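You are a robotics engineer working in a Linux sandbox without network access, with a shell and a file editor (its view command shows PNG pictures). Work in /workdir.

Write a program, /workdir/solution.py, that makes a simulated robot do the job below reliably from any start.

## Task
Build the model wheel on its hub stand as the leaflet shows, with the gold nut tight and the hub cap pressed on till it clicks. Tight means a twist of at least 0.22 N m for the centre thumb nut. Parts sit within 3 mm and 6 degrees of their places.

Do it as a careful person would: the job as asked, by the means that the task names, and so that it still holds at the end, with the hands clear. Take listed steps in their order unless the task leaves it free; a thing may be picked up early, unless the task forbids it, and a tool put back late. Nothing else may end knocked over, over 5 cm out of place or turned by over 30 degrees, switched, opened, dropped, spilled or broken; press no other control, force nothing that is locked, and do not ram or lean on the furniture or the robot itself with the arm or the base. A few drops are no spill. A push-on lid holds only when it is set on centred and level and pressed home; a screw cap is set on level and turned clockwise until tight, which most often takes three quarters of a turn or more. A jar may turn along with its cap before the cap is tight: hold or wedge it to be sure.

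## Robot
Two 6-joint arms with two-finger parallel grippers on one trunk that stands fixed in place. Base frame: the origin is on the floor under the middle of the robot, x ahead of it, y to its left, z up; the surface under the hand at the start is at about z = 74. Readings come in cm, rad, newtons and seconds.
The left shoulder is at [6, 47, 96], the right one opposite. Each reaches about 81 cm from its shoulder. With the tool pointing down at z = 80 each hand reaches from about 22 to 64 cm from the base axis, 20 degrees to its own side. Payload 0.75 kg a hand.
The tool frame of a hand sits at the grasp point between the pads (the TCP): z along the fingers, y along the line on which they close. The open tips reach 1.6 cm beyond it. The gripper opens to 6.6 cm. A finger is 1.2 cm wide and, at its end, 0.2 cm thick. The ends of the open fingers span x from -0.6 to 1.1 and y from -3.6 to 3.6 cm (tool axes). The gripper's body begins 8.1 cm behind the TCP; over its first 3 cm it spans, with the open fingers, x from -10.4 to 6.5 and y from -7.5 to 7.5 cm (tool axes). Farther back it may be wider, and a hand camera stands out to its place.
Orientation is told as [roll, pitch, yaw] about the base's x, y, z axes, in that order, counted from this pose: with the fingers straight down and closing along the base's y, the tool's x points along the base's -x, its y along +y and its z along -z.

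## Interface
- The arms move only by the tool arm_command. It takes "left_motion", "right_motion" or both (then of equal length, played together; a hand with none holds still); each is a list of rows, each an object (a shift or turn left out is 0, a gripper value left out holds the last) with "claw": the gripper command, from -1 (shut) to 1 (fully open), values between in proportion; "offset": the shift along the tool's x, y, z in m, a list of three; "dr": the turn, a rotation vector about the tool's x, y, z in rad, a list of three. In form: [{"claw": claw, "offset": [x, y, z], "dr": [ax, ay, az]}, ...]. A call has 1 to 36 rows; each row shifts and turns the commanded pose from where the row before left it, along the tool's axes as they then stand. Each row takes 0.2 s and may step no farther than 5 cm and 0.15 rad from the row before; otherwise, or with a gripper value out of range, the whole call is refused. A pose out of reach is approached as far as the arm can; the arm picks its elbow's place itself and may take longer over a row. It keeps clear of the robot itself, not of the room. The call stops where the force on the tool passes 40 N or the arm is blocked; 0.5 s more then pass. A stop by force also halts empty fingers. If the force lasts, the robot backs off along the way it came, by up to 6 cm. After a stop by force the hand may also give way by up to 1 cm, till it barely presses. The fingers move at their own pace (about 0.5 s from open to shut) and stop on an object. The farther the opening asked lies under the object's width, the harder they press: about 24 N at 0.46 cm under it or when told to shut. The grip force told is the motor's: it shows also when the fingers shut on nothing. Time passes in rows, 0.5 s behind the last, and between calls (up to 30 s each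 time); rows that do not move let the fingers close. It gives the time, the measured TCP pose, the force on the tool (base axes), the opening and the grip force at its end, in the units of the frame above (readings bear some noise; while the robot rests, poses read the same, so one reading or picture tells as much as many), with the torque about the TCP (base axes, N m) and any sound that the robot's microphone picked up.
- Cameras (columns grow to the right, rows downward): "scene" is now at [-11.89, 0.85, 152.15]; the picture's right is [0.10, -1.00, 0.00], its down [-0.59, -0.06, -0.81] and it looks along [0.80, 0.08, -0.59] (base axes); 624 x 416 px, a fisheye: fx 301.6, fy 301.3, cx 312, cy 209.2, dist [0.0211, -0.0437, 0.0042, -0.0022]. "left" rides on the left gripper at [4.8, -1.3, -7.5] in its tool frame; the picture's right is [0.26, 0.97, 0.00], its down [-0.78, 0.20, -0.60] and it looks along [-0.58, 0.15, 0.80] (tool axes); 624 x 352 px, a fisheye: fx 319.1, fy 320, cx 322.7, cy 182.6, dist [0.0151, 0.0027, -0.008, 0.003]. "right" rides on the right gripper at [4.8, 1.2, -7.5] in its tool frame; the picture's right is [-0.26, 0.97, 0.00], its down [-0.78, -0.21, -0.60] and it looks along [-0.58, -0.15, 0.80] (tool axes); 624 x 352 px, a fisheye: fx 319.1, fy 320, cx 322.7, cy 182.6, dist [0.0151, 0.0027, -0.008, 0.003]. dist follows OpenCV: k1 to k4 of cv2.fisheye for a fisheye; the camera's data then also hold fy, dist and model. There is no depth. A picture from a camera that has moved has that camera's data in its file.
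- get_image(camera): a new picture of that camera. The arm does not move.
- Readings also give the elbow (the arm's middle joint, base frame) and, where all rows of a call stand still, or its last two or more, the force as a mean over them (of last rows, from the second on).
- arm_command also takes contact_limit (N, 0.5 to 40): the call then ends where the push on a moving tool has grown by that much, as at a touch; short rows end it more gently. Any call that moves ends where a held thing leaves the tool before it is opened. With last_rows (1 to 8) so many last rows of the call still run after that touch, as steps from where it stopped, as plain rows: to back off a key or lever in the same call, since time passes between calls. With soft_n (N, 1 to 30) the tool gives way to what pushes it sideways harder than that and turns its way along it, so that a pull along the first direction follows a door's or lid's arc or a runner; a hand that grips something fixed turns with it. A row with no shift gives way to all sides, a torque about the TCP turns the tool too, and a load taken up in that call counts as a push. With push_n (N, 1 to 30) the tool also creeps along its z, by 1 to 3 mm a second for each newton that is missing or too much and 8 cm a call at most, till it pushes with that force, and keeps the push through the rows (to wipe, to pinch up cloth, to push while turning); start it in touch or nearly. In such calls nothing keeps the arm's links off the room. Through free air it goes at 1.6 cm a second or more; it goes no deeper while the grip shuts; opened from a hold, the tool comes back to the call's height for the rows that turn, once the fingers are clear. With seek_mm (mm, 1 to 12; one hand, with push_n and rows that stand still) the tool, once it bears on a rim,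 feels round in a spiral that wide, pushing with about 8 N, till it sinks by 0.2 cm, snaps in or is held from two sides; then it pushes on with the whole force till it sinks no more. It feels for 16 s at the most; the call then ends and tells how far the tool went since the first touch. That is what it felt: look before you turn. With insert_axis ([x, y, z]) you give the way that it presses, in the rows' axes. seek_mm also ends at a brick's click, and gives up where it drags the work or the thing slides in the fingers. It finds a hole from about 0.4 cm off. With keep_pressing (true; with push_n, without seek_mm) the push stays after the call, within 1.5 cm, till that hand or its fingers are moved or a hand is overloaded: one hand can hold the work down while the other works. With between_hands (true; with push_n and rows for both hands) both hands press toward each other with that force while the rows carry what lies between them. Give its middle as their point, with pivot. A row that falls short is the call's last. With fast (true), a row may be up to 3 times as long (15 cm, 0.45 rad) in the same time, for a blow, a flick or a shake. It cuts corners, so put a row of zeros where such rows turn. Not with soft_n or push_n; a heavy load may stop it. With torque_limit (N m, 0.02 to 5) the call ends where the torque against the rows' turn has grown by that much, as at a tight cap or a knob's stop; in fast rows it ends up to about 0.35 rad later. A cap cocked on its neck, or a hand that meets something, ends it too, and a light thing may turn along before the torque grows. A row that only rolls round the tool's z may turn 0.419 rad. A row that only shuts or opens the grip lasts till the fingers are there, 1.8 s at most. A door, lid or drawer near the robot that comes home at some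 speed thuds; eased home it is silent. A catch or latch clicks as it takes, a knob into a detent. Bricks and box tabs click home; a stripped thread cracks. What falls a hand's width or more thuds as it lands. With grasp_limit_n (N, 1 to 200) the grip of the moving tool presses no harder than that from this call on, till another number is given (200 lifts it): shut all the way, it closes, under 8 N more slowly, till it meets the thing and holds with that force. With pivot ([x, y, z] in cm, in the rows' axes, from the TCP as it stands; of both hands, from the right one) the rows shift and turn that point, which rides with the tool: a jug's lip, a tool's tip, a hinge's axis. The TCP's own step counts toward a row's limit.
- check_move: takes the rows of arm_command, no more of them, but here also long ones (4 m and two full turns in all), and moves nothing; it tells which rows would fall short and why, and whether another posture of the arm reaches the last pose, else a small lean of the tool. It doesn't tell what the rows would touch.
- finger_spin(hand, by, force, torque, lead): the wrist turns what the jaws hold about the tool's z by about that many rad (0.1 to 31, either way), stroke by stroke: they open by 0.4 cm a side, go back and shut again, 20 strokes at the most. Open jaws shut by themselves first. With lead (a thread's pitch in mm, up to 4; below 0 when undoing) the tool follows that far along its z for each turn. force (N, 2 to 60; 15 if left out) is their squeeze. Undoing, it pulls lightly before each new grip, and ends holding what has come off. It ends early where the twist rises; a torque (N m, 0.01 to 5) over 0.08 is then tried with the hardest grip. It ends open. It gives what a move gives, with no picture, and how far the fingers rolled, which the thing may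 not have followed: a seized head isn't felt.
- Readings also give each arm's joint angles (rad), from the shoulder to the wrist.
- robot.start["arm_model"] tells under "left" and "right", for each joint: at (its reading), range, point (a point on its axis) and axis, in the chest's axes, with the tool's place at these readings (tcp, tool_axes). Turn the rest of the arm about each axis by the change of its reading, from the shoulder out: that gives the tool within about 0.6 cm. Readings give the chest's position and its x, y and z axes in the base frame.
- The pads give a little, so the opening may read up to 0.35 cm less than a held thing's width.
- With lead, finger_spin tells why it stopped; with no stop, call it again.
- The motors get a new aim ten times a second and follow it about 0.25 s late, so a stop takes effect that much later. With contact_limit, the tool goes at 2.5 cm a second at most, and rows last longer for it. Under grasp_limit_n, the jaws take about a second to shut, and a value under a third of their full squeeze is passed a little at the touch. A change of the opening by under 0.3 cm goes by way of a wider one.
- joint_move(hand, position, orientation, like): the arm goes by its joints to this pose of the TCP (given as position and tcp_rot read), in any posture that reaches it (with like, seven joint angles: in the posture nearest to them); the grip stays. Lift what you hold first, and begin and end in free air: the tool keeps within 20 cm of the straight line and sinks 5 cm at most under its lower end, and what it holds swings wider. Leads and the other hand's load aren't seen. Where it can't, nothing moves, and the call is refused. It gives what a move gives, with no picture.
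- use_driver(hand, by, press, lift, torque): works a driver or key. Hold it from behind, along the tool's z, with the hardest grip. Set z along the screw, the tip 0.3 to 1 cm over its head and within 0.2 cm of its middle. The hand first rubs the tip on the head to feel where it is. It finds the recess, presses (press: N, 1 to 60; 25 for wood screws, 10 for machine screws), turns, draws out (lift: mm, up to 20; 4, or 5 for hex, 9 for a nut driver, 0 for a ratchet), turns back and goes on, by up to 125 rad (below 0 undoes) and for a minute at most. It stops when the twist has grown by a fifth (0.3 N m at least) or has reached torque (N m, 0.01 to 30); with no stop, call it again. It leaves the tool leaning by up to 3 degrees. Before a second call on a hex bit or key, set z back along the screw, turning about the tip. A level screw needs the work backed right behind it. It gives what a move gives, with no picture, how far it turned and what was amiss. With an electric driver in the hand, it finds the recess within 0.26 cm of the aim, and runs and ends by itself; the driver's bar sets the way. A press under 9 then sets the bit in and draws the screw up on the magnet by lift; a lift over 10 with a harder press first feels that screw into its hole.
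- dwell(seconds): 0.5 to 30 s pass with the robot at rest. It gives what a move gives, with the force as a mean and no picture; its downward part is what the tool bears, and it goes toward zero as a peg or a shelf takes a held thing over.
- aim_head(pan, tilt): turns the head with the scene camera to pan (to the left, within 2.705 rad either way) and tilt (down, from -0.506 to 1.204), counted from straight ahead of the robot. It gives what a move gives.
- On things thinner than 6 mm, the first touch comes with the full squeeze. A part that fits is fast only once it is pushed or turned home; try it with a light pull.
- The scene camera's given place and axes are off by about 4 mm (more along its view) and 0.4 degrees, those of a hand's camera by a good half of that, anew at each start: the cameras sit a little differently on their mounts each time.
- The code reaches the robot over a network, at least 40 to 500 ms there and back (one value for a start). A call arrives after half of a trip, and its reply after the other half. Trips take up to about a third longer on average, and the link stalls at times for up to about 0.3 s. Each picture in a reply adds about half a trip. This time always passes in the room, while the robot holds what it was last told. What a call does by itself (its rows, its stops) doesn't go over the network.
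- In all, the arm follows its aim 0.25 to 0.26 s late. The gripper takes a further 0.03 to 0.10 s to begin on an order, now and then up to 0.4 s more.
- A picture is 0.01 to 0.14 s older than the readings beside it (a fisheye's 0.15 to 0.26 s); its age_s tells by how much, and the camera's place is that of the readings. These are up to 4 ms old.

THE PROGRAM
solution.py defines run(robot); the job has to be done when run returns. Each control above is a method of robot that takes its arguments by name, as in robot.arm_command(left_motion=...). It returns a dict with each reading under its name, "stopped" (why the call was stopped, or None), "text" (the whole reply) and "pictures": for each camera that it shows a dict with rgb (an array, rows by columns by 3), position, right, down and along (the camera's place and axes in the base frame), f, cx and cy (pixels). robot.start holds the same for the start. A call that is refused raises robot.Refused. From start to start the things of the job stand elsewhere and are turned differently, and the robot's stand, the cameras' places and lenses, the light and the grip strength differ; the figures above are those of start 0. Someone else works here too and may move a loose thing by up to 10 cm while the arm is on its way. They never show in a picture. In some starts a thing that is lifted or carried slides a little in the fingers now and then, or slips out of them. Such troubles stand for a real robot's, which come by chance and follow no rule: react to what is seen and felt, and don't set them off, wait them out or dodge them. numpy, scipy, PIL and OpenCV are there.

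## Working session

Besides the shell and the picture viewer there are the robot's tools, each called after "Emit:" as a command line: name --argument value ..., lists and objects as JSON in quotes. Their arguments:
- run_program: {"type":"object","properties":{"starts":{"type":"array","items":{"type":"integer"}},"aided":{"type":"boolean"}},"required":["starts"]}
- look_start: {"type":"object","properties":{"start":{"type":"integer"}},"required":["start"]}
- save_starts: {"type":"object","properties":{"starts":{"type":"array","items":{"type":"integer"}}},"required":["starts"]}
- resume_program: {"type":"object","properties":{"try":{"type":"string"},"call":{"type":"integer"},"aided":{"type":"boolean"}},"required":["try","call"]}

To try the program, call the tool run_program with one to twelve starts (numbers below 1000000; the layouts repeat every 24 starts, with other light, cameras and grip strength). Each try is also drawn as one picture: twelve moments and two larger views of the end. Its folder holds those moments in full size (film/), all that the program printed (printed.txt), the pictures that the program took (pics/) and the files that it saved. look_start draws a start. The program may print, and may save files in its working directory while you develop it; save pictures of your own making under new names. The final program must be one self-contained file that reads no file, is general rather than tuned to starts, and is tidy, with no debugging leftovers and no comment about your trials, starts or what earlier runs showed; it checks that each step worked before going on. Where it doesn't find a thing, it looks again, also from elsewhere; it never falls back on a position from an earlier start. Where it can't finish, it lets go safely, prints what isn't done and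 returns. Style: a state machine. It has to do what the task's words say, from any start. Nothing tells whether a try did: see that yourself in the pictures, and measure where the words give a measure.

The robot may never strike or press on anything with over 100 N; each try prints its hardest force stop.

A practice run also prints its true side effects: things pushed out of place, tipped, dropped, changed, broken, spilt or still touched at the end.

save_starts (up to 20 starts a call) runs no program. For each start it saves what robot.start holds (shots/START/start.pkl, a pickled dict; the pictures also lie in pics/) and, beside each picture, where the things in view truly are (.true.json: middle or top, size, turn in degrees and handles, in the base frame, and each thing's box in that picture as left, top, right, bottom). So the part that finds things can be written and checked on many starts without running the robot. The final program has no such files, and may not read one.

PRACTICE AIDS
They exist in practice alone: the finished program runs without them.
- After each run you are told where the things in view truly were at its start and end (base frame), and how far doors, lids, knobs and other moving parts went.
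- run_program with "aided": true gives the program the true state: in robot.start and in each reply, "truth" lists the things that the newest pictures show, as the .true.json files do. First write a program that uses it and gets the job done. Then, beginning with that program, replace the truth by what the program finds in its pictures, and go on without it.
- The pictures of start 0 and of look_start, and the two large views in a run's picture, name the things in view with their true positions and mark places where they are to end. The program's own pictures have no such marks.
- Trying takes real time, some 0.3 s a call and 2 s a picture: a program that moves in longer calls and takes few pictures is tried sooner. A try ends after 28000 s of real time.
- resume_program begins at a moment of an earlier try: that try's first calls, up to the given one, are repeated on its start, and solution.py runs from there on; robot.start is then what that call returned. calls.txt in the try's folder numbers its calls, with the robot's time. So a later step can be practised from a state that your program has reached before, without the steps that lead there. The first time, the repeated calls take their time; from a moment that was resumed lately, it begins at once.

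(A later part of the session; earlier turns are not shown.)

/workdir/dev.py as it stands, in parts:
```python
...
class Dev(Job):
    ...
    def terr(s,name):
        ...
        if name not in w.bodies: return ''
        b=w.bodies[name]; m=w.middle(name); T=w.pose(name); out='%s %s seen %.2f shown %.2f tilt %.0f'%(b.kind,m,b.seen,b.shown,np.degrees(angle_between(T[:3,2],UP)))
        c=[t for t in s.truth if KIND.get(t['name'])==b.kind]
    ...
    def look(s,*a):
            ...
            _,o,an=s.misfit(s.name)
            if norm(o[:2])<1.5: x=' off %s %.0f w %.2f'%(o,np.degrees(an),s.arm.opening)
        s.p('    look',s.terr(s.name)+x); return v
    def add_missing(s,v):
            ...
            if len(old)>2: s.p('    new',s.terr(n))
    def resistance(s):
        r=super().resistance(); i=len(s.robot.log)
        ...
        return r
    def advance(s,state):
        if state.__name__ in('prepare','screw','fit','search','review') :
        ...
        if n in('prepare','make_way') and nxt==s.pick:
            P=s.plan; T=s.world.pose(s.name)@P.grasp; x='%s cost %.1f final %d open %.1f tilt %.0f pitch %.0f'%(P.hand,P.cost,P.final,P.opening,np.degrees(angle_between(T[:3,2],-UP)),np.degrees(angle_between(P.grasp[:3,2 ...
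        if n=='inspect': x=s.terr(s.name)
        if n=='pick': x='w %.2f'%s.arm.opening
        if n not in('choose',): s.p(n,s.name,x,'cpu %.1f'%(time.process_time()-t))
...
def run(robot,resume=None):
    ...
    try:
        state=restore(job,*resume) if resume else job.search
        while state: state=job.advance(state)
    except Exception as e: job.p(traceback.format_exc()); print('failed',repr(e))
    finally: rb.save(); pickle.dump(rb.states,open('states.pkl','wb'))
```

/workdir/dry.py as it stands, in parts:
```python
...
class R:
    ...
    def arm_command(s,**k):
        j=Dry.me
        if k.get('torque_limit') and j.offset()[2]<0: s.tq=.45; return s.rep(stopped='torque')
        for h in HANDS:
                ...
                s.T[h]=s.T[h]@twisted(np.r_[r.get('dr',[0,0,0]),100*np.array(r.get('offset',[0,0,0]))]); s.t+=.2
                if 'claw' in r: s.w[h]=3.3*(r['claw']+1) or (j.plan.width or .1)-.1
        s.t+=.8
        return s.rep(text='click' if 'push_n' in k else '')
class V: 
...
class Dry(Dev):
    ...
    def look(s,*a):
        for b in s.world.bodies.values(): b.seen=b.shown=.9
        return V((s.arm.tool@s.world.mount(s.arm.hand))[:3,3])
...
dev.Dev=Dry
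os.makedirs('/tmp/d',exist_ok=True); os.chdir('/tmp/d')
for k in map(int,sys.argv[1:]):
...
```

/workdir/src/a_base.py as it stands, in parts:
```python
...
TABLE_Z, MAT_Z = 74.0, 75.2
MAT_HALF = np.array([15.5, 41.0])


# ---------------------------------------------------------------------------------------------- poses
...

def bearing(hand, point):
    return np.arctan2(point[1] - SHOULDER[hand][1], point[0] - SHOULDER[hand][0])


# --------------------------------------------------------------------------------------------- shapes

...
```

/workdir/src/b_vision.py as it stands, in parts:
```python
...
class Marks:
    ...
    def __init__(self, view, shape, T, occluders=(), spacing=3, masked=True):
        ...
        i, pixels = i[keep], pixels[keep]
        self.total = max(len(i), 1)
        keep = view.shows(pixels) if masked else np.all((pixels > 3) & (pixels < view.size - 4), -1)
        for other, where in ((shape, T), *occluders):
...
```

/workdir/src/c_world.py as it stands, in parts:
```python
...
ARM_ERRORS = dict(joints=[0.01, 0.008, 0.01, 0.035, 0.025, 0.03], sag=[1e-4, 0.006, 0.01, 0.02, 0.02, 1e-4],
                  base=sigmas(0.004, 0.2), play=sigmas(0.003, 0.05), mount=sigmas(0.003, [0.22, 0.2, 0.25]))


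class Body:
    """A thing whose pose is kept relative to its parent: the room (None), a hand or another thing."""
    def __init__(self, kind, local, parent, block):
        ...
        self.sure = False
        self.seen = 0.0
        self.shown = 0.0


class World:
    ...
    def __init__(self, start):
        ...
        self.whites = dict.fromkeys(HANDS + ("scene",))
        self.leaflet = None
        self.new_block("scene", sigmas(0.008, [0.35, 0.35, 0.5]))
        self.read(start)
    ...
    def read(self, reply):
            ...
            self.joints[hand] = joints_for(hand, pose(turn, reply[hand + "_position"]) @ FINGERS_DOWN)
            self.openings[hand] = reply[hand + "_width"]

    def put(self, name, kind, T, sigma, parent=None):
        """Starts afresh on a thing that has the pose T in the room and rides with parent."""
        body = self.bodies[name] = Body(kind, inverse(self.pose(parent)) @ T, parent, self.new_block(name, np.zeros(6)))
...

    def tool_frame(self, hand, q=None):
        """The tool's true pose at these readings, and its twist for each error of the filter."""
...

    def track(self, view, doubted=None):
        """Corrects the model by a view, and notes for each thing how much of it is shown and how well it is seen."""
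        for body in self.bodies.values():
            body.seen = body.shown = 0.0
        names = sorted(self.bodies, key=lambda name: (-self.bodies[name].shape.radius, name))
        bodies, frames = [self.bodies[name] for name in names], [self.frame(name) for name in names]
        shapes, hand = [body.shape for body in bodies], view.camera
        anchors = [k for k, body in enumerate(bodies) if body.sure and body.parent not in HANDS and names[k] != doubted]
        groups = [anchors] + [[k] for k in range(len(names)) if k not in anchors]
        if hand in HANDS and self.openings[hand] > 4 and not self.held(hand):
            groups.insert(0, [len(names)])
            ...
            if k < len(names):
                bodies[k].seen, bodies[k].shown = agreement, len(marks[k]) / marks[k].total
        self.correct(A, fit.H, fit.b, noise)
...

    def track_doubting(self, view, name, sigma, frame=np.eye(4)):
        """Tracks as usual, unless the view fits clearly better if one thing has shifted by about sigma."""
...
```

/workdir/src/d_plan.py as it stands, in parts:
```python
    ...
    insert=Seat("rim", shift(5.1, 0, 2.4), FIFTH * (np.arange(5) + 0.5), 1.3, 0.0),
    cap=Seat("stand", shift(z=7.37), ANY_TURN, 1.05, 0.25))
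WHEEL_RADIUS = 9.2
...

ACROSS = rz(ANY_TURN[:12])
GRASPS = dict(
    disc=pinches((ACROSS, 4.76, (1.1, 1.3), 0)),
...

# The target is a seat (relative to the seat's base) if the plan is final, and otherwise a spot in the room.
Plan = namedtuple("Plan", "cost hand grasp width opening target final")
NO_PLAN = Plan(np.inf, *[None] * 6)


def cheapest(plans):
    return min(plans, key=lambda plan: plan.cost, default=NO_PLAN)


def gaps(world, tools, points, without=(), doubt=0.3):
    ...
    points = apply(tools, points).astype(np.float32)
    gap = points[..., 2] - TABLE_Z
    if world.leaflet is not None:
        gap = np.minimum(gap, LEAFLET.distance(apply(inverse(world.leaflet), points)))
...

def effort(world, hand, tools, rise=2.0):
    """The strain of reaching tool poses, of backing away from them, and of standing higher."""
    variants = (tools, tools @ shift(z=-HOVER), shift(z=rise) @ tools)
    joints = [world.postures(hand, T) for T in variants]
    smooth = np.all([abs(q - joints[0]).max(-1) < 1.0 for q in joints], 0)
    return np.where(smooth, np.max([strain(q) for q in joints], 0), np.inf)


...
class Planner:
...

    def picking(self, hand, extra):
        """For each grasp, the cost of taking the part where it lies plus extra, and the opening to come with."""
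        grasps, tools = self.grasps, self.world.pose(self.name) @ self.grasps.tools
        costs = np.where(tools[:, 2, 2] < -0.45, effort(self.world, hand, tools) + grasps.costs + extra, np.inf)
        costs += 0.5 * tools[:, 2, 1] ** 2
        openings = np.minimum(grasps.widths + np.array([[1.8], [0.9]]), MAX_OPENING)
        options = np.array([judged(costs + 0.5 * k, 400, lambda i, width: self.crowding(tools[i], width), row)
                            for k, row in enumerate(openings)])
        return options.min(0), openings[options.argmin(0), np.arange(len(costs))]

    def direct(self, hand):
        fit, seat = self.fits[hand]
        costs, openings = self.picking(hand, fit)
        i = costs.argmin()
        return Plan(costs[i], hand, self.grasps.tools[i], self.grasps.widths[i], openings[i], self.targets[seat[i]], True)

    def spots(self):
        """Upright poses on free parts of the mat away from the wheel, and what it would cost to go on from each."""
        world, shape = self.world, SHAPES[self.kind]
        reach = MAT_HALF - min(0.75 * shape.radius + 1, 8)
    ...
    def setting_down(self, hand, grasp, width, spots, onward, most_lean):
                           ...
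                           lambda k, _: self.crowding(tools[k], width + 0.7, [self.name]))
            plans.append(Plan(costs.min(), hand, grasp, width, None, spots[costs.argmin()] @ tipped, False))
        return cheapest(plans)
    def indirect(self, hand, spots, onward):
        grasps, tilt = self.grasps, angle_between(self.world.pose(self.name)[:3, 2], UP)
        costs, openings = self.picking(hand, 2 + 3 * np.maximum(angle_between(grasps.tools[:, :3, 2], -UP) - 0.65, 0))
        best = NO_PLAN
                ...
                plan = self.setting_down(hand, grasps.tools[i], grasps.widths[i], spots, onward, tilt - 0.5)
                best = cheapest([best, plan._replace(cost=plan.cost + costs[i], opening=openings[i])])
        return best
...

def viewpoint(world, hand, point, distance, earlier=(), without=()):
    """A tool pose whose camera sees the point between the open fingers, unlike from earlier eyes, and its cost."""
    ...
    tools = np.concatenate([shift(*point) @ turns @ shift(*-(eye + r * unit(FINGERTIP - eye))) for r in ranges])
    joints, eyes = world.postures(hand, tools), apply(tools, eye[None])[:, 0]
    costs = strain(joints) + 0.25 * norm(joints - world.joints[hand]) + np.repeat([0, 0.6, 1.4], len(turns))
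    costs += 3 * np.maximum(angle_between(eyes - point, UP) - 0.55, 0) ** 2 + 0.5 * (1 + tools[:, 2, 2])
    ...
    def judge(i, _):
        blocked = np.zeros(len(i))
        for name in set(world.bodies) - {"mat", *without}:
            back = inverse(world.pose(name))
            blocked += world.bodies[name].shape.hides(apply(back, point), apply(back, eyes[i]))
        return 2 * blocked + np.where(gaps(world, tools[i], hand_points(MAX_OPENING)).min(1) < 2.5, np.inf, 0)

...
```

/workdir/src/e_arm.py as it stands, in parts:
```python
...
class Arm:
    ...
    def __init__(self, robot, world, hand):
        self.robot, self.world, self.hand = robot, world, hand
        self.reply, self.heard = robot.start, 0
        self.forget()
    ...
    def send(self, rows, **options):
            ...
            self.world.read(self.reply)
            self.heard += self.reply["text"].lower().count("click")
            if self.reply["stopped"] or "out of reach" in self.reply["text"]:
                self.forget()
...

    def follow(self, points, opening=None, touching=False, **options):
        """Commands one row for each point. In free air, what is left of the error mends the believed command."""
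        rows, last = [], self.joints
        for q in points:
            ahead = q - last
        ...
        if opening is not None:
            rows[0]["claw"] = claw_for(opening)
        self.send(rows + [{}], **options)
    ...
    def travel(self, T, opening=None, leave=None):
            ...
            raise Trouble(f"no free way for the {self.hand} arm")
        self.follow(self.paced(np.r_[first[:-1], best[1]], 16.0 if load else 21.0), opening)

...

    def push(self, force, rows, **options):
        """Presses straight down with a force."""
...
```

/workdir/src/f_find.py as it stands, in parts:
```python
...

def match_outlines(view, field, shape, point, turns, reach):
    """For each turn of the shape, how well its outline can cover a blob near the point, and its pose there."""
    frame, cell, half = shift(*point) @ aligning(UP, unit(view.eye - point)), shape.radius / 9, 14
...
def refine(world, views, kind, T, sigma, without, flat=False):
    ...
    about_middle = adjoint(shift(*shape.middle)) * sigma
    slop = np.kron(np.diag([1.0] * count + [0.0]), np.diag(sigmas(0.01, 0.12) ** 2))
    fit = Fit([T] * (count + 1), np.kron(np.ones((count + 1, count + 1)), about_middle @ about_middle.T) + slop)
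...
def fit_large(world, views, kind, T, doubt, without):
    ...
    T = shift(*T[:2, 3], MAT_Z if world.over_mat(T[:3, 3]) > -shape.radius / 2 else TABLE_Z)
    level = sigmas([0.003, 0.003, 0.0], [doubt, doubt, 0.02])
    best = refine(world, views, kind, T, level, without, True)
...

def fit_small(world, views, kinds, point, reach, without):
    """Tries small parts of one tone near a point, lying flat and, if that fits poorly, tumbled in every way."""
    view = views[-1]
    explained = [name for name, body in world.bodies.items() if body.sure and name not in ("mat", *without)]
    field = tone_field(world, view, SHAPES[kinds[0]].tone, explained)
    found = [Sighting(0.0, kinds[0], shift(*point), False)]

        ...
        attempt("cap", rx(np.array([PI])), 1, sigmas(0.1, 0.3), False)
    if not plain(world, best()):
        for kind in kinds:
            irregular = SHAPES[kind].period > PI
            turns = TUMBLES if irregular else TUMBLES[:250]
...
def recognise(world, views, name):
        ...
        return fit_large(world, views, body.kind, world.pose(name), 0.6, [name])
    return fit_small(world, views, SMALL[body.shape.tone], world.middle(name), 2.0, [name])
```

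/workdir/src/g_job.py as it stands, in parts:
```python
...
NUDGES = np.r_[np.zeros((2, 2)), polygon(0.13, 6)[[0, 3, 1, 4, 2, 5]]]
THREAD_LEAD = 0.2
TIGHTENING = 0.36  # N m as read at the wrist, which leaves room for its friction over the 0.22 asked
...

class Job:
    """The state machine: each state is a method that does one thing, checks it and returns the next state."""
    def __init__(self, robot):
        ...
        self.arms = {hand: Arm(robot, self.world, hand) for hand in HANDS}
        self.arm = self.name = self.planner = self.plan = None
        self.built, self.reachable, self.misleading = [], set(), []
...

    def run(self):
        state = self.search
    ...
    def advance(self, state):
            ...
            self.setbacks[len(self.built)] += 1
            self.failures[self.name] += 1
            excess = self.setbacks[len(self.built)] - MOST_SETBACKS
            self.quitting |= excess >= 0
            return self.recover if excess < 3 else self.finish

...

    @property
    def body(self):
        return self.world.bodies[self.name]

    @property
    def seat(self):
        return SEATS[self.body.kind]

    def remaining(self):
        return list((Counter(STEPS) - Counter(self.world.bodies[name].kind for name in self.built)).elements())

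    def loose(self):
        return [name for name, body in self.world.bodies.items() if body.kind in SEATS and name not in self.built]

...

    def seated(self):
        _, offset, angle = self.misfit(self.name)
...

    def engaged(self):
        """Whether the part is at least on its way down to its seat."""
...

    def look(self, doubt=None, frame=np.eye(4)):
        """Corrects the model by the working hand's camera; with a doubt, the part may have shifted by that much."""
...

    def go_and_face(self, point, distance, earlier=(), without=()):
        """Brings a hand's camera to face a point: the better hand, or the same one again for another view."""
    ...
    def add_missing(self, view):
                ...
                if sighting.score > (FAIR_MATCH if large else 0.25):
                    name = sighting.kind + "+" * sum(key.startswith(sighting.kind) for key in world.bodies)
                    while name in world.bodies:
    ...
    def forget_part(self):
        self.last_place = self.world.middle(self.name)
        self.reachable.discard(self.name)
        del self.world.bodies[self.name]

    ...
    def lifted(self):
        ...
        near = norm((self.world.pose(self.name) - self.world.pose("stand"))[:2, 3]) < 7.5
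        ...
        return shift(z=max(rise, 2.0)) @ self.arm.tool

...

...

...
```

```bash
cd /workdir && cp -r src src_010b && python3 - <<'EOF'
import re
def sub(f,a,b,n=1):
    s=open(f).read(); assert s.count(a)==n,(f,a,s.count(a)); open(f,'w').write(s.replace(a,b))
# ---- base
sub('src/a_base.py','MAT_HALF = np.array([15.5, 41.0])\n','MAT_HALF = np.array([15.5, 41.0])\nWALL_Y = -64.0  # the wall along the table\'s right edge, in the mat\'s frame\n')
sub('src/a_base.py','''def bearing(hand, point):
    return np.arctan2(point[1] - SHOULDER[hand][1], point[0] - SHOULDER[hand][0])


''','')
sub('src/b_vision.py','        self.total = max(len(i), 1)\n','')
# ---- world
f='src/c_world.py'
sub(f,'''        self.seen = 0.0
        self.shown = 0.0
''','''        self.shown = 0  # how many of its marks the last view should have shown
        self.seen = 0.0  # from 0 to 1, how well that view bore them out
''')
sub(f,'''        self.leaflet = None
''','''        self.leaflet, self.latched = None, False
        self.mishaps = {hand: [] for hand in HANDS}
''')
sub(f,'''    def tool_frame(self, hand, q=None):''','''    def family(self, name):
        """A thing and all that rides on it."""
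        riders = [other for other, body in self.bodies.items() if body.parent == name]
        return [name] + [member for rider in riders for member in self.family(rider)]

    def tool_frame(self, hand, q=None):''')
sub(f,'''            self.openings[hand] = reply[hand + "_width"]
''','''            self.openings[hand] = reply[hand + "_width"]
        heard = str(reply.get("heard"))
        self.latched = "pop" not in heard and (self.latched or "snap" in heard or "click" in heard)
''')
sub(f,'''    def track(self, view, doubted=None):
        """Corrects the model by a view, and notes for each thing how much of it is shown and how well it is seen."""
        for body in self.bodies.values():
            body.seen = body.shown = 0.0
''','''    def track(self, view, doubted=None):
        """Corrects the model by a view, and notes for each thing how much of it is shown and how well it is seen."""
        for body in self.bodies.values():
            body.seen, body.shown = 0.0, 0
''')
sub(f,'''        anchors = [k for k, body in enumerate(bodies) if body.sure and body.parent not in HANDS and names[k] != doubted]
        groups = [anchors] + [[k] for k in range(len(names)) if k not in anchors]
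''','''        apart = [names.index(name) for name in self.family(doubted)] if doubted else []
        anchors = [k for k, body in enumerate(bodies) if body.sure and body.parent not in HANDS and k not in apart]
        groups = [anchors, apart] + [[k] for k in range(len(names)) if k not in anchors + apart]
''')
sub(f,'agreement, len(marks[k]) / marks[k].total','agreement, len(marks[k])')
s=open(f).read(); i=s.index('    def track_doubting'); 
s=s[:i]+'''    def agreement(self, name):
        """How well the last view bore out a thing with all that rides on it, and by how many marks."""
        bodies = [self.bodies[member] for member in self.family(name)]
        count = sum(body.shown for body in bodies)
        return sum(body.seen * body.shown for body in bodies) / max(count, 1), count

    def track_doubting(self, view, doubts):
        """Tracks as usual, unless the view fits clearly better with a thing shifted as one of the doubts allows."""
        before = self.copy()
        self.track(view, doubts[-1].name if doubts and doubts[-1].name != "stand" else None)
        for doubt in doubts:
            for prior, share in zip((before.copy(), before.copy()), (0.35, 1.0)):
                agreement, count = self.agreement(doubt.name)
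                if agreement < doubt.content and count >= doubt.fewest:
                    prior.loosen(doubt.name, share * doubt.sigma, doubt.frame)
                    rival = prior.copy()
                    rival.track(view, doubt.name)
                    if rival.agreement(doubt.name)[0] > agreement + 0.1:
                        before, self.errors, self.covariance, self.bodies = prior, rival.errors, rival.covariance, rival.bodies
        view.pose = self.camera_frame(view)[0]

    def over_mat(self, points):
        """How far points lie inside the mat's outline."""
        return np.min(MAT_HALF - abs(apply(inverse(self.pose("mat")), points)[..., :2]), -1)

    def from_wall(self, points):
        return apply(inverse(self.pose("mat")), points)[..., 1] - WALL_Y if "mat" in self.bodies else np.inf
'''
s=s.replace('''class Body:''','''# A thing may have shifted by sigma along the axes of frame; that is tried if enough of its marks agree too little.
Doubt = namedtuple("Doubt", "name sigma frame content fewest", defaults=(np.eye(4), 0.8, 0))


class Body:''').replace('''[0.22, 0.2, 0.25]))


# A thing''','''[0.22, 0.2, 0.25]))

# A thing''')
open(f,'w').write(s)
# ---- plan
f='src/d_plan.py'
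sub(f,'cap=Seat("stand", shift(z=7.37), ANY_TURN, 1.05, 0.25))','cap=Seat("stand", shift(z=7.45), ANY_TURN, 0.97, 0.17))')
sub(f,'''# The target is a seat (relative to the seat's base) if the plan is final, and otherwise a spot in the room.
Plan = namedtuple("Plan", "cost hand grasp width opening target final")
NO_PLAN = Plan(np.inf, *[None] * 6)
''','''# The target is a seat (relative to the seat's base) if the plan is final, and otherwise a spot in the room.
# The fingers come with the opening and turned by skew, by which they twist the part round as they shut.
Plan = namedtuple("Plan", "cost hand grasp width target final opening skew", defaults=(None,) * 7)
NO_PLAN = Plan(np.inf)

# A way to work the nut: the tool's pose in the nut's frame, and the turns about the axle between which it swings.
Stroke = namedtuple("Stroke", "cost hand grasp first last", defaults=(None,) * 4)
''')
sub(f,'''    gap = points[..., 2] - TABLE_Z
''','''    gap = np.minimum(points[..., 2] - TABLE_Z, world.from_wall(points) - 2)
''')
sub(f,'''def effort(world, hand, tools, rise=2.0):
    """The strain of reaching tool poses, of backing away from them, and of standing higher."""
    variants = (tools, tools @ shift(z=-HOVER), shift(z=rise) @ tools)
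    joints = [world.postures(hand, T) for T in variants]
    smooth = np.all([abs(q - joints[0]).max(-1) < 1.0 for q in joints], 0)
    return np.where(smooth, np.max([strain(q) for q in joints], 0), np.inf)
''','''def reaching(world, hand, tools):
    """The postures for tool poses and their cost, which is higher near those at which something went wrong."""
    q = world.postures(hand, tools)
    cost = strain(q) + sum(3.0 * (abs(q - mishap).max(-1) < 0.15) for mishap in world.mishaps[hand])
    return q, np.where(world.from_wall(tools[..., :3, 3] - HAND_LENGTH * tools[..., :3, 2]) > 7, cost, np.inf)


def effort(world, hand, tools, rise=2.0):
    """The cost of reaching tool poses, of backing away from them, and of standing higher."""
    joints, costs = zip(*[reaching(world, hand, T) for T in (tools, tools @ shift(z=-HOVER), shift(z=rise) @ tools)])
    smooth = np.all([abs(q - joints[0]).max(-1) < 1.0 for q in joints], 0)
    return np.where(smooth, np.max(costs, 0), np.inf)


def skewed(tools, angle):
    """Tool poses turned about the upright line through their pads."""
    pads = np.zeros_like(tools) + np.eye(4)
    pads[..., 3] = tools @ np.r_[PAD, 1]
    return pads @ rz(angle) @ inverse(pads) @ tools
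''')
s=open(f).read(); i=s.index('    def picking('); j=s.index('    def spots(')
s=s[:i]+'''    def picking(self, hand, extra):
        """For each grasp, the cost of taking the part where it lies plus extra, and the opening and skew to come with."""
        grasps, options = self.grasps, []
        ways = APPROACHES if SHAPES[self.kind].period > PI else APPROACHES[:2]
        openings = np.minimum(grasps.widths + ways[:, :1], MAX_OPENING)
        for widths, (_, skew, cost) in zip(openings, ways):
            tools = skewed(self.world.pose(self.name) @ grasps.tools, skew)
            costs = np.where(tools[:, 2, 2] < -0.45, effort(self.world, hand, tools), np.inf) + 0.5 * tools[:, 2, 1] ** 2
            options.append(judged(costs + cost + grasps.costs + extra, 400, lambda i, width: self.crowding(tools[i], width), widths))
        best = np.argmin(options, 0)
        return np.min(options, 0), openings[best, np.arange(len(best))], ways[best, 1]

    def direct(self, hand):
        fit, seat = self.fits[hand]
        costs, openings, skews = self.picking(hand, fit)
        i = costs.argmin()
        return Plan(costs[i], hand, self.grasps.tools[i], self.grasps.widths[i], self.targets[seat[i]], True, openings[i], skews[i])

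'''+s[j:]
s=s.replace('Plan(costs.min(), hand, grasp, width, None, spots[costs.argmin()] @ tipped, False)','Plan(costs.min(), hand, grasp, width, spots[costs.argmin()] @ tipped, False)')
s=s.replace('costs, openings = self.picking(hand, 2 + 3','costs, openings, skews = self.picking(hand, 2 + 3').replace('opening=openings[i])])','opening=openings[i], skew=skews[i])])')
s=s.replace('''ACROSS = rz(ANY_TURN[:12])
''','''# Ways to come at a pinch: how much wider the fingers are open, their skew, and costs.
APPROACHES = np.array([(1.8, 0, 0), (0.9, 0, 0.5), (2.0, 0.35, 2.5), (2.0, -0.35, 2.5), (2.4, 0.6, 5), (2.4, -0.6, 5)])
ACROSS = rz(ANY_TURN[:12])
''')
s=s.replace('''    joints, eyes = world.postures(hand, tools), apply(tools, eye[None])[:, 0]
    costs = strain(joints) + 0.25''','''    (joints, costs), eyes = reaching(world, hand, tools), apply(tools, eye[None])[:, 0]
    costs += 0.25''')
s=s.replace('''        for name in set(world.bodies) - {"mat", *without}:
            back = inverse(world.pose(name))
            blocked += world.bodies[name].shape.hides(apply(back, point), apply(back, eyes[i]))
''','''        for shape, T in world.solids(["mat", *without]):
            blocked += shape.hides(apply(inverse(T), point), apply(inverse(T), eyes[i]))
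''')
s=s.replace('''def viewpoint(world''','''def best_stroke(world):
    """The way to turn the nut that best joins a long stroke, an easy posture and an upright hand."""
    angles, strokes = np.arange(0, 3.5 * PI, 0.05), [Stroke(np.inf)]
    nut = world.pose("stand") @ SEATS["nut"].place @ rz(angles)
    for hand in HANDS:
        for pitch in np.radians(np.arange(-45, 46, 7.5)):
            grasp = shift(z=0.75 + 0.2 * abs(pitch)) @ ry(pitch) @ FINGERS_DOWN @ shift(*-PAD)
            costs, steps = effort(world, hand, nut @ grasp, 1.5), np.diff(world.postures(hand, nut @ grasp), axis=0)
            for limit in (0.5, 0.8, 1.3):
                ends = np.nonzero(np.r_[True, (costs[1:] > limit) | (abs(steps).max(1) > 0.2), True])[0]
                k = np.diff(ends).argmax()
                length = min(0.05 * (ends[k + 1] - ends[k] - 2), 4.5)
                if length > 0.85:
                    middle = (angles[ends[k]] + angles[ends[k + 1] - 1]) / 2
                    strokes.append(Stroke(4 / (length - 0.25) + 3 * abs(pitch) + 2 * limit, hand, grasp,
                                          middle + length / 2, middle - length / 2))
    return cheapest(strokes)


def viewpoint(world''')
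open(f,'w').write(s)
# ---- arm
f='src/e_arm.py'
sub(f,'self.reply, self.heard = robot.start, 0','self.reply, self.goal = robot.start, self.joints')
sub(f,'''            self.heard += self.reply["text"].lower().count("click")
''','')
sub(f,'def follow(self, points, opening=None, touching=False, **options):','def follow(self, points, opening=None, delay=0.0, touching=False, **options):')
sub(f,'        rows, last = [], self.joints\n','        rows, last, self.goal = [], self.joints, points[-1]\n')
sub(f,'rows[0]["claw"] = claw_for(opening)','rows[int(delay * len(rows))]["claw"] = claw_for(opening)')
sub(f,'16.0 if load else 21.0), opening)','16.0 if load else 21.0), opening, 0.4)')
sub(f,'''    def push(self, force''','''    def resistance(self):
        """The torque about the upright with which the work resists a clockwise turn, read at the wrist's last joint."""
        torque = np.mean([self.robot.dwell(seconds=0.5)[self.hand + "_wrist_torque"] for _ in range(4)], 0)
        return np.dot(torque, forward(self.hand, self.joints)[:3, 2]) / self.tool[2, 2]

    def push(self, force''')
EOF
cat > y2.py <<'EOF'
from dv import *
st=pickle.load(open('shots/0/start.pkl','rb'))
for x,y in ((41.5,.5),(46.5,-4.5),(46.5,-9.5),(46.5,.5),(51.5,.5)):
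    w=World(st); w.put('mat','mat',shift(x+2,y,74),np.zeros(6)); w.put('stand','stand',shift(x,y,75.2),np.zeros(6),'mat')
    t=time.time(); s=best_stroke(w); q=w.postures(s.hand,w.pose('stand')@SEATS['nut'].place@rz(np.linspace(s.first,s.last,7))@s.grasp)
    print(x,y,s.hand,'cost %.2f pitch %.0f len %.2f'%(s.cost,np.degrees(angle_between(s.grasp[:3,2],-UP)),s.first-s.last),'elbow',q[:,2],'roll',q[:,5],'%.2fs'%(time.time()-t))
EOF
./build.sh; python3 y2.py
```

```text
41.5 0.5 left cost 3.03 pitch 8 len 2.70 elbow [0.54 0.65 0.71 0.73 0.7  0.63 0.52] roll [-1.37 -0.92 -0.44  0.04  0.53  1.    1.45] 0.04s
46.5 -4.5 right cost 3.13 pitch 8 len 2.55 elbow [0.54 0.64 0.69 0.71 0.69 0.62 0.52] roll [-1.29 -0.86 -0.41  0.05  0.5   0.95  1.38] 0.03s
46.5 -9.5 right cost 1.94 pitch 0 len 4.50 elbow [0.83 0.81 0.79 0.78 0.79 0.81 0.84] roll [-2.21 -1.46 -0.71  0.03  0.77  1.52  2.27] 0.03s
46.5 0.5 left cost 4.28 pitch 23 len 2.15 elbow [0.53 0.76 0.88 0.92 0.87 0.73 0.47] roll [-1.25 -0.91 -0.47  0.04  0.55  0.97  1.3 ] 0.03s
51.5 0.5 left cost 5.46 pitch 38 len 1.85 elbow [0.58 0.86 1.   1.03 0.97 0.81 0.47] roll [-1.3  -1.06 -0.62  0.09  0.75  1.13  1.33] 0.03s
```

```bash
cd /workdir && python3 - <<'EOF'
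def sub(f,a,b,n=1):
    s=open(f).read(); assert s.count(a)==n,(f,a,s.count(a)); open(f,'w').write(s.replace(a,b))
def between(f,a,b,new):
    s=open(f).read(); i=s.index(a); j=s.index(b,i); open(f,'w').write(s[:i]+new+s[j:])
f='src/d_plan.py'
sub(f,'def best_stroke(world):','def best_stroke(world, longest):')
sub(f,'length = min(0.05 * (ends[k + 1] - ends[k] - 2), 4.5)','length = min(0.05 * (ends[k + 1] - ends[k] - 2), longest)')
sub(f,'Stroke(4 / (length - 0.25) + 3 * abs(pitch) + 2 * limit','Stroke(4 / (length - 0.25) + 4 * abs(pitch) + 2 * limit')
f='src/g_job.py'
between(f,'THREAD_LEAD = 0.2','class Job:','''THREAD_LEAD, NUT_OPENING = 0.2, 4.7
# In N m as read at the wrist, which leaves room for its friction over the 0.22 asked: aimed at, and taken as enough.
TIGHTENING, TIGHT = 0.33, 0.28
MOST_SETBACKS, MOST_STROKES = 9, 70
STAND_SLID = Doubt("stand", sigmas([0.001, 0.001, 0.08], [0.9, 0.9, 0.01]), content=0.55, fewest=60)


''')
between(f,'        self.arm = self.name = self.planner','    def run(self)','''        self.arm = self.name = self.planner = self.stroke = None
        self.plan = NO_PLAN
        self.built, self.misleading, self.cleared = [], [], set()
        self.setbacks, self.failures = Counter(), Counter()
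        self.searches = self.reviews = self.strokes = self.sighted = 0
        self.last_place = np.zeros(3)
        self.held_width = self.twist = 0.0
        self.snug = self.quitting = False

''')
sub(f,'''            self.failures[self.name] += 1
''','''            self.failures[self.name] += 1
            if self.arm:
                self.world.mishaps[self.arm.hand].append(self.arm.goal)
''')
between(f,'    def seated(self)','    def engaged','''    @property
    def height(self):
        """How far the part is over its seat."""
        return self.misfit(self.name)[1][2]

    def seated(self):
        """Whether the part is home; the nut has to be tight and the cap to have clicked."""
        _, offset, angle = self.misfit(self.name)
        if self.body.kind in ("nut", "cap"):
            return self.engaged() and (self.twist > TIGHT if self.body.kind == "nut" else self.world.latched)
        return norm(offset[:2]) < 0.3 and abs(offset[2]) < 0.27 and angle < 0.09

''')
between(f,'    def look(self','    def go_and_face','''    def look(self, sigma=None, frame=np.eye(4)):
        """Corrects the model by the working hand's camera; the part may have shifted by sigma, if that is given."""
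        view = self.picture(self.arm.hand)
        doubts = [STAND_SLID] if self.built else []
        self.world.track_doubting(view, doubts if sigma is None else doubts + [Doubt(self.name, sigma, frame)])
        return view

    def jostle(self, amount=1.0):
        """Allows for the stand's sliding under a touch."""
        self.world.loosen("stand", amount * sigmas([0.0, 0.0, 0.005], [0.03, 0.03, 0.0]))

''')
between(f,'                    name = sighting.kind + "+"','                    level = sigmas','''                    self.sighted += 1
                    name = "stand" if sighting.kind == "stand" else f"{sighting.kind} {self.sighted}"
''')
sub(f,'        self.reachable.discard(self.name)\n','')
sub(f,'rise = clear_height(self.body.kind) - self.misfit(self.name)[1][2] if near else 0','rise = clear_height(self.body.kind) - self.height if near else 0')
between(f,'    def let_go(self','    # States','''    def let_go(self, parent):
        self.world.attach(self.name, parent)
        self.arm.grip(self.plan.width + 0.7)
        self.arm.line(self.arm.tool @ shift(z=-HOVER))

    def lowered(self):
        return self.offset()[2] < self.seat.rest + (0.45 if self.seat.rest else 0.27)

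    def at_nut(self, turn, rise=0.0):
        """The tool's pose on the nut at a turn about the axle."""
        return self.world.pose("stand") @ self.seat.place @ shift(z=max(self.height, 0) + rise) @ rz(turn) @ self.stroke.grasp

    def first_flats(self):
        """The turn nearest to the stroke's beginning at which the fingers face two flats of the nut."""
        T = self.body.local
        return self.stroke.first - (self.stroke.first - np.arctan2(T[1, 0], T[0, 0]) - PI / 12) % (PI / 6)

    def hand_turn(self):
        """The turn about the axle at which the hand stands in its stroke."""
        T, middle = inverse(self.world.pose("stand")) @ self.arm.tool @ inverse(self.stroke.grasp), (self.stroke.first + self.stroke.last) / 2
        return middle + wrap(np.arctan2(T[1, 0], T[0, 0]) - middle)

    def about_axle(self, angle, rise=0.0):
        stand = self.world.pose("stand")
        return stand @ shift(z=rise) @ rz(angle) @ inverse(stand)

    def swing(self, tools, **options):
        arm = self.arm
        arm.follow(arm.paced(np.array([arm.joints] + [self.world.readings_for(arm.hand, T) for T in tools]), 20), **options)

    def leave_nut(self, start):
        """Opens the fingers on the nut, and notes how far it has gone since the hand stood at the turn start."""
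        turn = self.hand_turn()
        height = max(self.height - THREAD_LEAD * (start - turn) / (2 * PI), 0)
        self.world.put(self.name, "nut", self.world.pose("stand") @ self.seat.place @ shift(z=height) @ rz(turn + PI / 12),
                       sigmas([0.004, 0.004, 0.04], [0.02, 0.02, 0.08]), "stand").sure = True
        self.jostle()
        self.arm.relax()
        self.arm.grip(NUT_OPENING)

''')
between(f,'        for self.name in set(self.loose())','        names = [name for name in self.loose() if bodies','''        for self.name in self.loose() if kind in ("rim", "tyre") else ():
            near = norm((self.world.pose(self.name) - self.world.pose("stand"))[:2, 3]) < 17
            if near and self.body.kind not in CIRCLES and (self.name, kind) not in self.cleared:
                return self.make_way if self.body.sure else self.inspect
''')
sub(f,'''            views.append(self.look())
            sighting = recognise''','''            views.append(self.look(sigmas(0.08, 0.5) if views else None))
            sighting = recognise''')
between(f,'        later = self.world.copy()','    def prepare','''        later = self.world.copy()
        for kind in set(self.remaining()) & {"rim", "tyre"}:
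            later.put(kind, kind, later.pose("stand") @ SEATS[kind].place, np.zeros(6)).sure = True
        if self.body.kind == "insert" and "rim" not in later.bodies:
            raise Trouble("no rim")
        self.cleared.add((self.name, self.remaining()[0]))
        self.planner = Planner(later, self.name, self.seat.turns)
        if self.planner.best().cost < 5:
            return self.choose
        self.planner.world = self.world
        self.plan = self.planner.aside()
        return self.pick if np.isfinite(self.plan.cost) else self.choose

''')
sub(f,'''        if self.body.kind == "insert" and "rim" not in later.bodies:
            raise Trouble("no rim")
''','')
between(f,'        if self.seated() and {"nut"','        for leeway in','''        if self.seated():
            return self.accept
        if self.engaged() and self.height < self.seat.entry - 0.4 and kind in ("tyre", "nut", "cap"):
            return self.screw if kind == "nut" else self.tamp
''')
sub(f,'return world.pose(self.name) @ plan.grasp @ shift(z=-back)','return skewed(world.pose(self.name) @ plan.grasp, plan.skew) @ shift(z=-back)')
sub(f,'self.held_width, self.clicks = arm.opening, arm.heard','self.held_width = arm.opening')
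sub(f,'world.loosen(self.name, sigmas([0.02, 0.03, 0.03], [0.08, 0.05, 0.08]), plan.grasp @ shift(*PAD))','world.loosen(self.name, sigmas([0.02, 0.03, 0.03], [0.08, 0.05, 0.08]) * (1 + 3 * abs(plan.skew)), plan.grasp @ shift(*PAD))')
sub(f,'''        leave = self.lifted()
''','''        leave = self.lifted()
        world.latched &= self.body.kind != "cap"
''')
between(f,'        for nudge in (*NUDGES, None)','    def tamp','''        for tries, nudge in enumerate(NUDGES, 1):
            if self.lowered():
                break
            if self.offset()[2] < seat.entry + 0.6:
                arm.line(shift(z=seat.entry + 1.0 - self.offset()[2]) @ arm.tool)
            arm.line(self.over_seat(seat.entry + 0.7, nudge), 4)
            self.check_load()
            for height in seat.entry + np.array([0.45, 0.35, 0.25]):
                arm.line(self.over_seat(height, nudge), 3)
                if norm(self.offset()[:2] - nudge) < 0.05:
                    break
            while height > bottom and self.offset()[2] < height + 0.45:
                height = max(height - 0.9, bottom)
                arm.line(self.over_seat(height, nudge), 2.5, touching=True)
            if tries == len(NUDGES) and not self.lowered():
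                arm.push(8, 3, seek_mm=3)
            self.jostle()
            self.check_load()
        if not self.lowered():
            raise Trouble(f"the {kind} doesn't go home")
        return self.press if kind == "cap" else self.release

    def screw(self):
        """Brings the hand that can best turn the nut over it; a snug nut needs only a short stroke."""
        self.stroke = best_stroke(self.world, 1.3 if self.snug else 4.5)
        if np.isinf(self.stroke.cost):
            raise Trouble("no way to turn the nut")
        self.use(self.stroke.hand).travel(self.at_nut(self.first_flats()) @ shift(z=-2.0), NUT_OPENING)
        return self.take_nut

    def take_nut(self):
        """Takes the nut by two flats at the beginning of a stroke."""
        arm = self.arm
        self.strokes += 1
        self.look(sigmas([0.02, 0.02, 0.15], [0.03, 0.03, 0.3]))
        if self.strokes > MOST_STROKES or not self.engaged() or self.body.seen < 0.25 and self.body.shown > 30:
            self.body.sure = False
            raise Trouble("the nut doesn't go down its thread")
        goal = self.at_nut(self.first_flats())
        for _ in range(4):
            if norm(apply(goal, PAD) - apply(arm.tool, PAD)) > 0.15 or angle_between(goal[:3, 1], arm.tool[:3, 1]) > 0.05:
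                arm.line(goal, 4)
        arm.grip(0)
        self.held_width = arm.opening
        if abs(arm.opening - 3.35) > 0.3:
            raise Trouble(f"the grip on the nut is {arm.opening:.1f} cm wide")
        return self.tighten if self.snug else self.turn_nut

    def turn_nut(self):
        """Turns the nut by one stroke, or until it resists, and takes the open hand back."""
        arm, start = self.arm, self.hand_turn()
        try:
            self.swing([self.about_axle(angle, THREAD_LEAD * angle / (2 * PI) - 0.15) @ arm.tool
                        for angle in np.linspace(0, self.stroke.last - start, 30)], touching=True, torque_limit=0.15)
        except Stopped:
            if not any(word in str(arm.reply["stopped"]) for word in ("torque", "held thing")):
                raise
            self.snug = self.height < 0.55
        self.leave_nut(start)
        if self.snug:
            arm.line(arm.tool @ shift(z=-2.0))
            return self.screw
        turns = np.linspace(self.hand_turn(), self.first_flats(), 30)
        self.swing([self.at_nut(turn, 0.35 * ease(k / 5)) for k, turn in enumerate(turns)])
        return self.take_nut

    def tighten(self):
        """Builds up the twist in small steps, reading it at rest, until it is enough or the fingers slide round."""
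        arm, start, twist = self.arm, self.hand_turn(), 0.0
        while twist < TIGHTENING and arm.opening < self.held_width + 0.05 and self.hand_turn() > self.stroke.last:
            turn = self.hand_turn()
            arm.strain_toward(self.about_axle(-min(0.02 + 0.6 * (TIGHTENING - twist), 0.1)) @ arm.tool)
            twist = max(twist, arm.resistance())
            if twist < 0.1 and self.hand_turn() > turn - 0.01:
                raise Trouble("the hand doesn't turn")
        self.leave_nut(start)
        self.snug = twist > 0.12
        arm.line(arm.tool @ shift(z=-HOVER))
        self.look(sigmas([0.02, 0.02, 0.15], [0.03, 0.03, 0.3]))
        if twist < TIGHT:
            return self.screw
        if self.height > 0.45:
            self.snug = False
            raise Trouble("the nut binds before it is down")
        self.twist = twist
        return self.accept

    def press(self):
        """Presses the held cap on, ever harder, until it clicks."""
        for force in (9, 13, 19, 26):
            if not self.world.latched:
                self.arm.push(force, 8)
                self.jostle(force / 5)
        return self.release

''')
between(f,'        clicks = arm.heard','        arm.line(shift(z=2.5)','''        for force in (12,) if kind == "tyre" else (12, 19, 28):
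            if kind == "tyre" or not world.latched:
                arm.push(force, 12)
                self.jostle(force / 5)
''')
between(f,'    def release(self)','    def accept','''    def release(self):
        self.arm.relax()
        self.plan = self.plan._replace(target=self.misfit(self.name)[0])
        self.let_go(self.seat.base)
        self.jostle()
        return self.screw if self.body.kind == "nut" else self.verify

    def verify(self):
        """Sees whether the part sits on its seat now, from up to three sides."""
        world, kind, views = self.world, self.body.kind, []
        play = 0.13 if kind in ("tyre", "insert", "caliper") else 0.05
        for _ in range(3):
            world.put(self.name, kind, world.pose(self.seat.base) @ self.plan.target,
                      sigmas([0.008, 0.008, 0.03], [play, play, 0.05]), self.seat.base).sure = True
            self.face_part(views)
            views.append(self.look(sigmas([0.8 / (self.body.shape.radius + 4)] * 3, [0.25, 0.25, 0.7])))
            if self.body.seen > FAIR_MATCH and self.seated():
                return self.accept
        self.body.sure = self.body.seen > FAIR_MATCH
        raise Trouble(f"the {kind} isn't home")

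''')
between(f,'        if arm.load:\n            arm.grip(0)','    def finish','''        if arm.load:
            arm.grip(0)
            if not self.holding():
                self.forget_part()
                self.searches = 0
            elif self.body.kind in ("nut", "cap") and self.engaged() and self.height < self.seat.rest + 0.45:
                return self.release
            else:
                plan = self.planner.as_held(self.plan, False)
                if not np.isfinite(plan.cost):
                    raise Trouble(f"no place to put the {self.body.kind} down")
                self.plan = plan
                return self.carry
        if gaps(world, arm.tool[None], hand_points(arm.opening)).min() < 1.5:
            if arm.reply[arm.hand + "_finger_force"] > 5:
                arm.grip(arm.opening + 0.8)
            arm.line(arm.tool @ shift(z=-HOVER))
        return self.choose

''')
sub(f,'''            self.world.pose(self.name)''','''            self.world.pose(self.name)''',0) if False else None
f='src/f_find.py'
sub(f,'np.diag(sigmas(0.01, 0.12) ** 2)','np.diag(sigmas(0.012, 0.17) ** 2)')
sub(f,'def fit_small(world, views, kinds, point, reach, without):\n    """Tries small parts of one tone near a point, lying flat and, if that fits poorly, tumbled in every way."""\n    view = views[-1]\n',
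 'def fit_small(world, views, name):\n    """Tries the small parts of a thing\'s tone near its place, lying flat and, if that fits poorly, in every way."""\n    view, body, point, without = views[-1], world.bodies[name], world.middle(name), [name]\n    kinds = SMALL[body.shape.tone]\n')
sub(f,'''    explained = [name for name, body in world.bodies.items() if body.sure and name not in ("mat", *without)]
    field = tone_field(world, view, SHAPES[kinds[0]].tone, explained)
''','''    explained = [other for other in world.bodies if world.bodies[other].sure and other not in ("mat", name)]
    field = tone_field(world, view, body.shape.tone, explained)
''')
sub(f,'match_outlines(view, field, shape, point, turns, reach)\n        for _ in range(count)','match_outlines(view, field, shape, point, turns, 2.0)\n        for _ in range(count)')
sub(f,'''    if not plain(world, best()):
        for kind in kinds:''','''    if not plain(world, best()):
        found.append(refine(world, views, body.kind, world.pose(name), sigmas(0.1, 0.3), without))
        for kind in kinds:''')
sub(f,'return fit_small(world, views, SMALL[body.shape.tone], world.middle(name), 2.0, [name])','return fit_small(world, views, name)')
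EOF
grep -n "rim" src/g_job.py src/d_plan.py | head -30
```

```text
src/g_job.py:3:STEPS = ("disc", "caliper", "rim", "tyre", "spacer", "nut") + 5 * ("insert",) + ("cap",)
src/g_job.py:265:        for self.name in self.loose() if kind in ("rim", "tyre") else ():
src/g_job.py:299:        for kind in set(self.remaining()) & {"rim", "tyre"}:
src/g_job.py:497:        rim = apply(world.pose(self.name), at_height(polygon(8.1, 24), 3.4) if kind == "tyre" else [[0, 0, 1.57]])
src/g_job.py:498:        spot = rim[rim[:, 2].argmax()]
src/d_plan.py:10:# and rim, the nut stops on its thread and the cap on its catch.
src/d_plan.py:15:    rim=Seat("stand", shift(z=1.76), FIFTH * np.arange(5), 1.7, 0.0),
src/d_plan.py:19:    insert=Seat("rim", shift(5.1, 0, 2.4), FIFTH * (np.arange(5) + 0.5), 1.3, 0.0),
src/d_plan.py:46:    rim=pinches((rz(FIFTH * (np.arange(5) + 0.5)) @ shift(6.58) @ rz(PI / 2), 0.75, (1.8, 2.4), 0)),
src/d_plan.py:129:    return AXLE_TOP + 1 - seat.place[2, 3] if kind in ("disc", "rim") else seat.entry + 1.2
```

```bash
cd /workdir && cat > ed.py <<'EOF'
def sub(f,a,b,n=1):
    s=open(f).read(); assert s.count(a)==n,(f,a,s.count(a)); open(f,'w').write(s.replace(a,b))
def between(f,a,b,new):
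    s=open(f).read(); i=s.index(a); j=s.index(b,i); open(f,'w').write(s[:i]+new+s[j:])
A,B,C,D,E,F,G=['src/'+n+'.py' for n in('a_base','b_vision','c_world','d_plan','e_arm','f_find','g_job')]
EOF
python3 - <<'EOF'
from ed import *
sub(G,'name = "stand" if sighting.kind == "stand" else f"{sighting.kind} {self.sighted}"','name = sighting.kind if large else f"{sighting.kind} {self.sighted}"')
between(G,'        while twist < TIGHTENING','        self.leave_nut(start)\n        self.snug = twist','''        for _ in range(12):
            arm.strain_toward(self.about_axle(-min(0.02 + 0.6 * (TIGHTENING - twist), 0.1)) @ arm.tool)
            twist = max(twist, arm.resistance())
            if twist > TIGHTENING or arm.opening > self.held_width + 0.05 or self.hand_turn() < self.stroke.last:
                break
''')
sub(G,'if self.body.seen > FAIR_MATCH and self.seated():','if self.seated() and (self.body.seen > FAIR_MATCH or kind == "cap"):')
f='dev.py'
sub(f,"shown %.2f","shown %d")
between(f,'    def resistance(s)','    def advance','')
sub(f,"        if n=='pick': x","        if n in('take_nut','turn_nut','tighten'): x='w %.2f h %.2f turn %.2f'%(s.arm.opening,s.height,s.hand_turn())\n        if n=='screw' and nxt==s.take_nut: x='%s pitch %.0f %.2f..%.2f'%(s.stroke.hand,np.degrees(angle_between(s.stroke.grasp[:3,2],-UP)),s.stroke.first,s.stroke.last)\n        if n=='accept': x=s.terr(s.name)+' | '+s.terr('stand')\n        if n=='pick': x")
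sub(f,"open %.1f tilt","open %.1f skew %.2f tilt"); sub(f,"P.final,P.opening,","P.final,P.opening,P.skew,")
sub(f,"""        while state: state=job.advance(state)
""","""        while state:
            state=job.advance(state)
            if state and (rb.t>CAP or sum(job.setbacks.values())>14): job.p('!! capped'); print('capped'); break
""")
sub(f,"STD=(","CAP=1150\nSTD=(")
sub(f,"""    try:
        state=restore""","""    res=Arm.resistance
    def resistance(a):
        r=res(a); job.p('    twist %.3f turn %.3f w %.2f'%(r,job.hand_turn(),a.opening)); return r
    Arm.resistance=resistance
    try:
        state=restore""")
sub(f,"finally: rb.save();","finally: Arm.resistance=res; wheel.recognise=rec; rb.save();")
sub(f,"            if norm(o[:2])<1.5: x=' off %s %.0f w %.2f'%(o,np.degrees(an),s.arm.opening)\n","            if norm(o[:2])<1.5: x=' off %s %.0f w %.2f wheel %.2f/%d'%(o,np.degrees(an),s.arm.opening,*s.world.agreement('stand'))\n")
f='dry.py'
sub(f,"j.offset()[2]<0: s.tq=.45; return","j.height<=0.05: s.tq=.45; return")
sub(f,"(j.plan.width or .1)-.1","(3.41 if j.name=='nut' else j.plan.width or .1)-.1")
sub(f,"return s.rep(text='click' if 'push_n' in k else '')","return s.rep(heard='snap' if 'push_n' in k else '')\n    def dwell(s,seconds): return s.rep()")
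sub(f,"b.seen=b.shown=.9","b.seen=.9")
sub(f,"os.makedirs('/tmp/d',exist","dev.CAP=3000\nos.makedirs('/tmp/d',exist")
EOF
./build.sh && (python3 dry.py 0 1 2 3 4 5 6 7 8 9 10 11 > o1.txt 2>&1 & python3 dry.py 12 13 14 15 16 17 18 19 20 21 22 23 > o2.txt 2>&1; wait); cat o1.txt o2.txt | cut -c1-250
```

```text
0 The wheel is built; the nut was tightened with 0.45 N m and the cap clicked.
   t 681 cpu 15 set-downs 0 []
1 The wheel is built; the nut was tightened with 0.45 N m and the cap clicked.
   t 664 cpu 17 set-downs 0 []
2 The wheel is built; the nut was tightened with 0.45 N m and the cap clicked.
   t 689 cpu 20 set-downs 0 []
3 Not done: insert, cap
   t 613 cpu 18 set-downs 0 ['183 454 !! prepare: no way to take the insert', '184 456 !! prepare: no way to take the insert', '251 590 !! prepare: no way to take the insert', '252 592 !! prepare: no way to take the insert']
4 The wheel is built; the nut was tightened with 0.45 N m and the cap clicked.
   t 726 cpu 19 set-downs 1 []
5 The wheel is built; the nut was tightened with 0.45 N m and the cap clicked.
   t 719 cpu 21 set-downs 2 []
6 The wheel is built; the nut was tightened with 0.45 N m and the cap clicked.
   t 802 cpu 13 set-downs 1 []
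7 The wheel is built; the nut was tightened with 0.45 N m and the cap clicked.
   t 769 cpu 19 set-downs 2 []
8 The wheel is built; the nut was tightened with 0.45 N m and the cap clicked.
   t 671 cpu 18 set-downs 0 []
9 The wheel is built; the nut was tightened with 0.45 N m and the cap clicked.
   t 728 cpu 20 set-downs 1 []
10 The wheel is built; the nut was tightened with 0.45 N m and the cap clicked.
   t 716 cpu 18 set-downs 1 []
11 The wheel is built; the nut was tightened with 0.45 N m and the cap clicked.
   t 714 cpu 16 set-downs 0 []
12 The wheel is built; the nut was tightened with 0.45 N m and the cap clicked.
   t 713 cpu 16 set-downs 1 []
13 The wheel is built; the nut was tightened with 0.45 N m and the cap clicked.
   t 667 cpu 21 set-downs 0 []
14 The wheel is built; the nut was tightened with 0.45 N m and the cap clicked.
   t 691 cpu 23 set-downs 0 []
15 The wheel is built; the nut was tightened with 0.45 N m and the cap clicked.
   t 685 cpu 24 set-downs 0 []
16 The wheel is built; the nut was tightened with 0.45 N m and the cap clicked.
   t 702 cpu 15 set-downs 0 []
17 The wheel is built; the nut was tightened with 0.45 N m and the cap clicked.
   t 727 cpu 22 set-downs 1 []
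18 The wheel is built; the nut was tightened with 0.45 N m and the cap clicked.
   t 719 cpu 23 set-downs 1 []
19 The wheel is built; the nut was tightened with 0.45 N m and the cap clicked.
   t 714 cpu 15 set-downs 0 []
20 The wheel is built; the nut was tightened with 0.45 N m and the cap clicked.
   t 740 cpu 21 set-downs 2 []
21 The wheel is built; the nut was tightened with 0.45 N m and the cap clicked.
   t 824 cpu 17 set-downs 3 []
22 The wheel is built; the nut was tightened with 0.45 N m and the cap clicked.
   t 728 cpu 22 set-downs 1 []
23 The wheel is built; the nut was tightened with 0.45 N m and the cap clicked.
   t 665 cpu 17 set-downs 0 []
```

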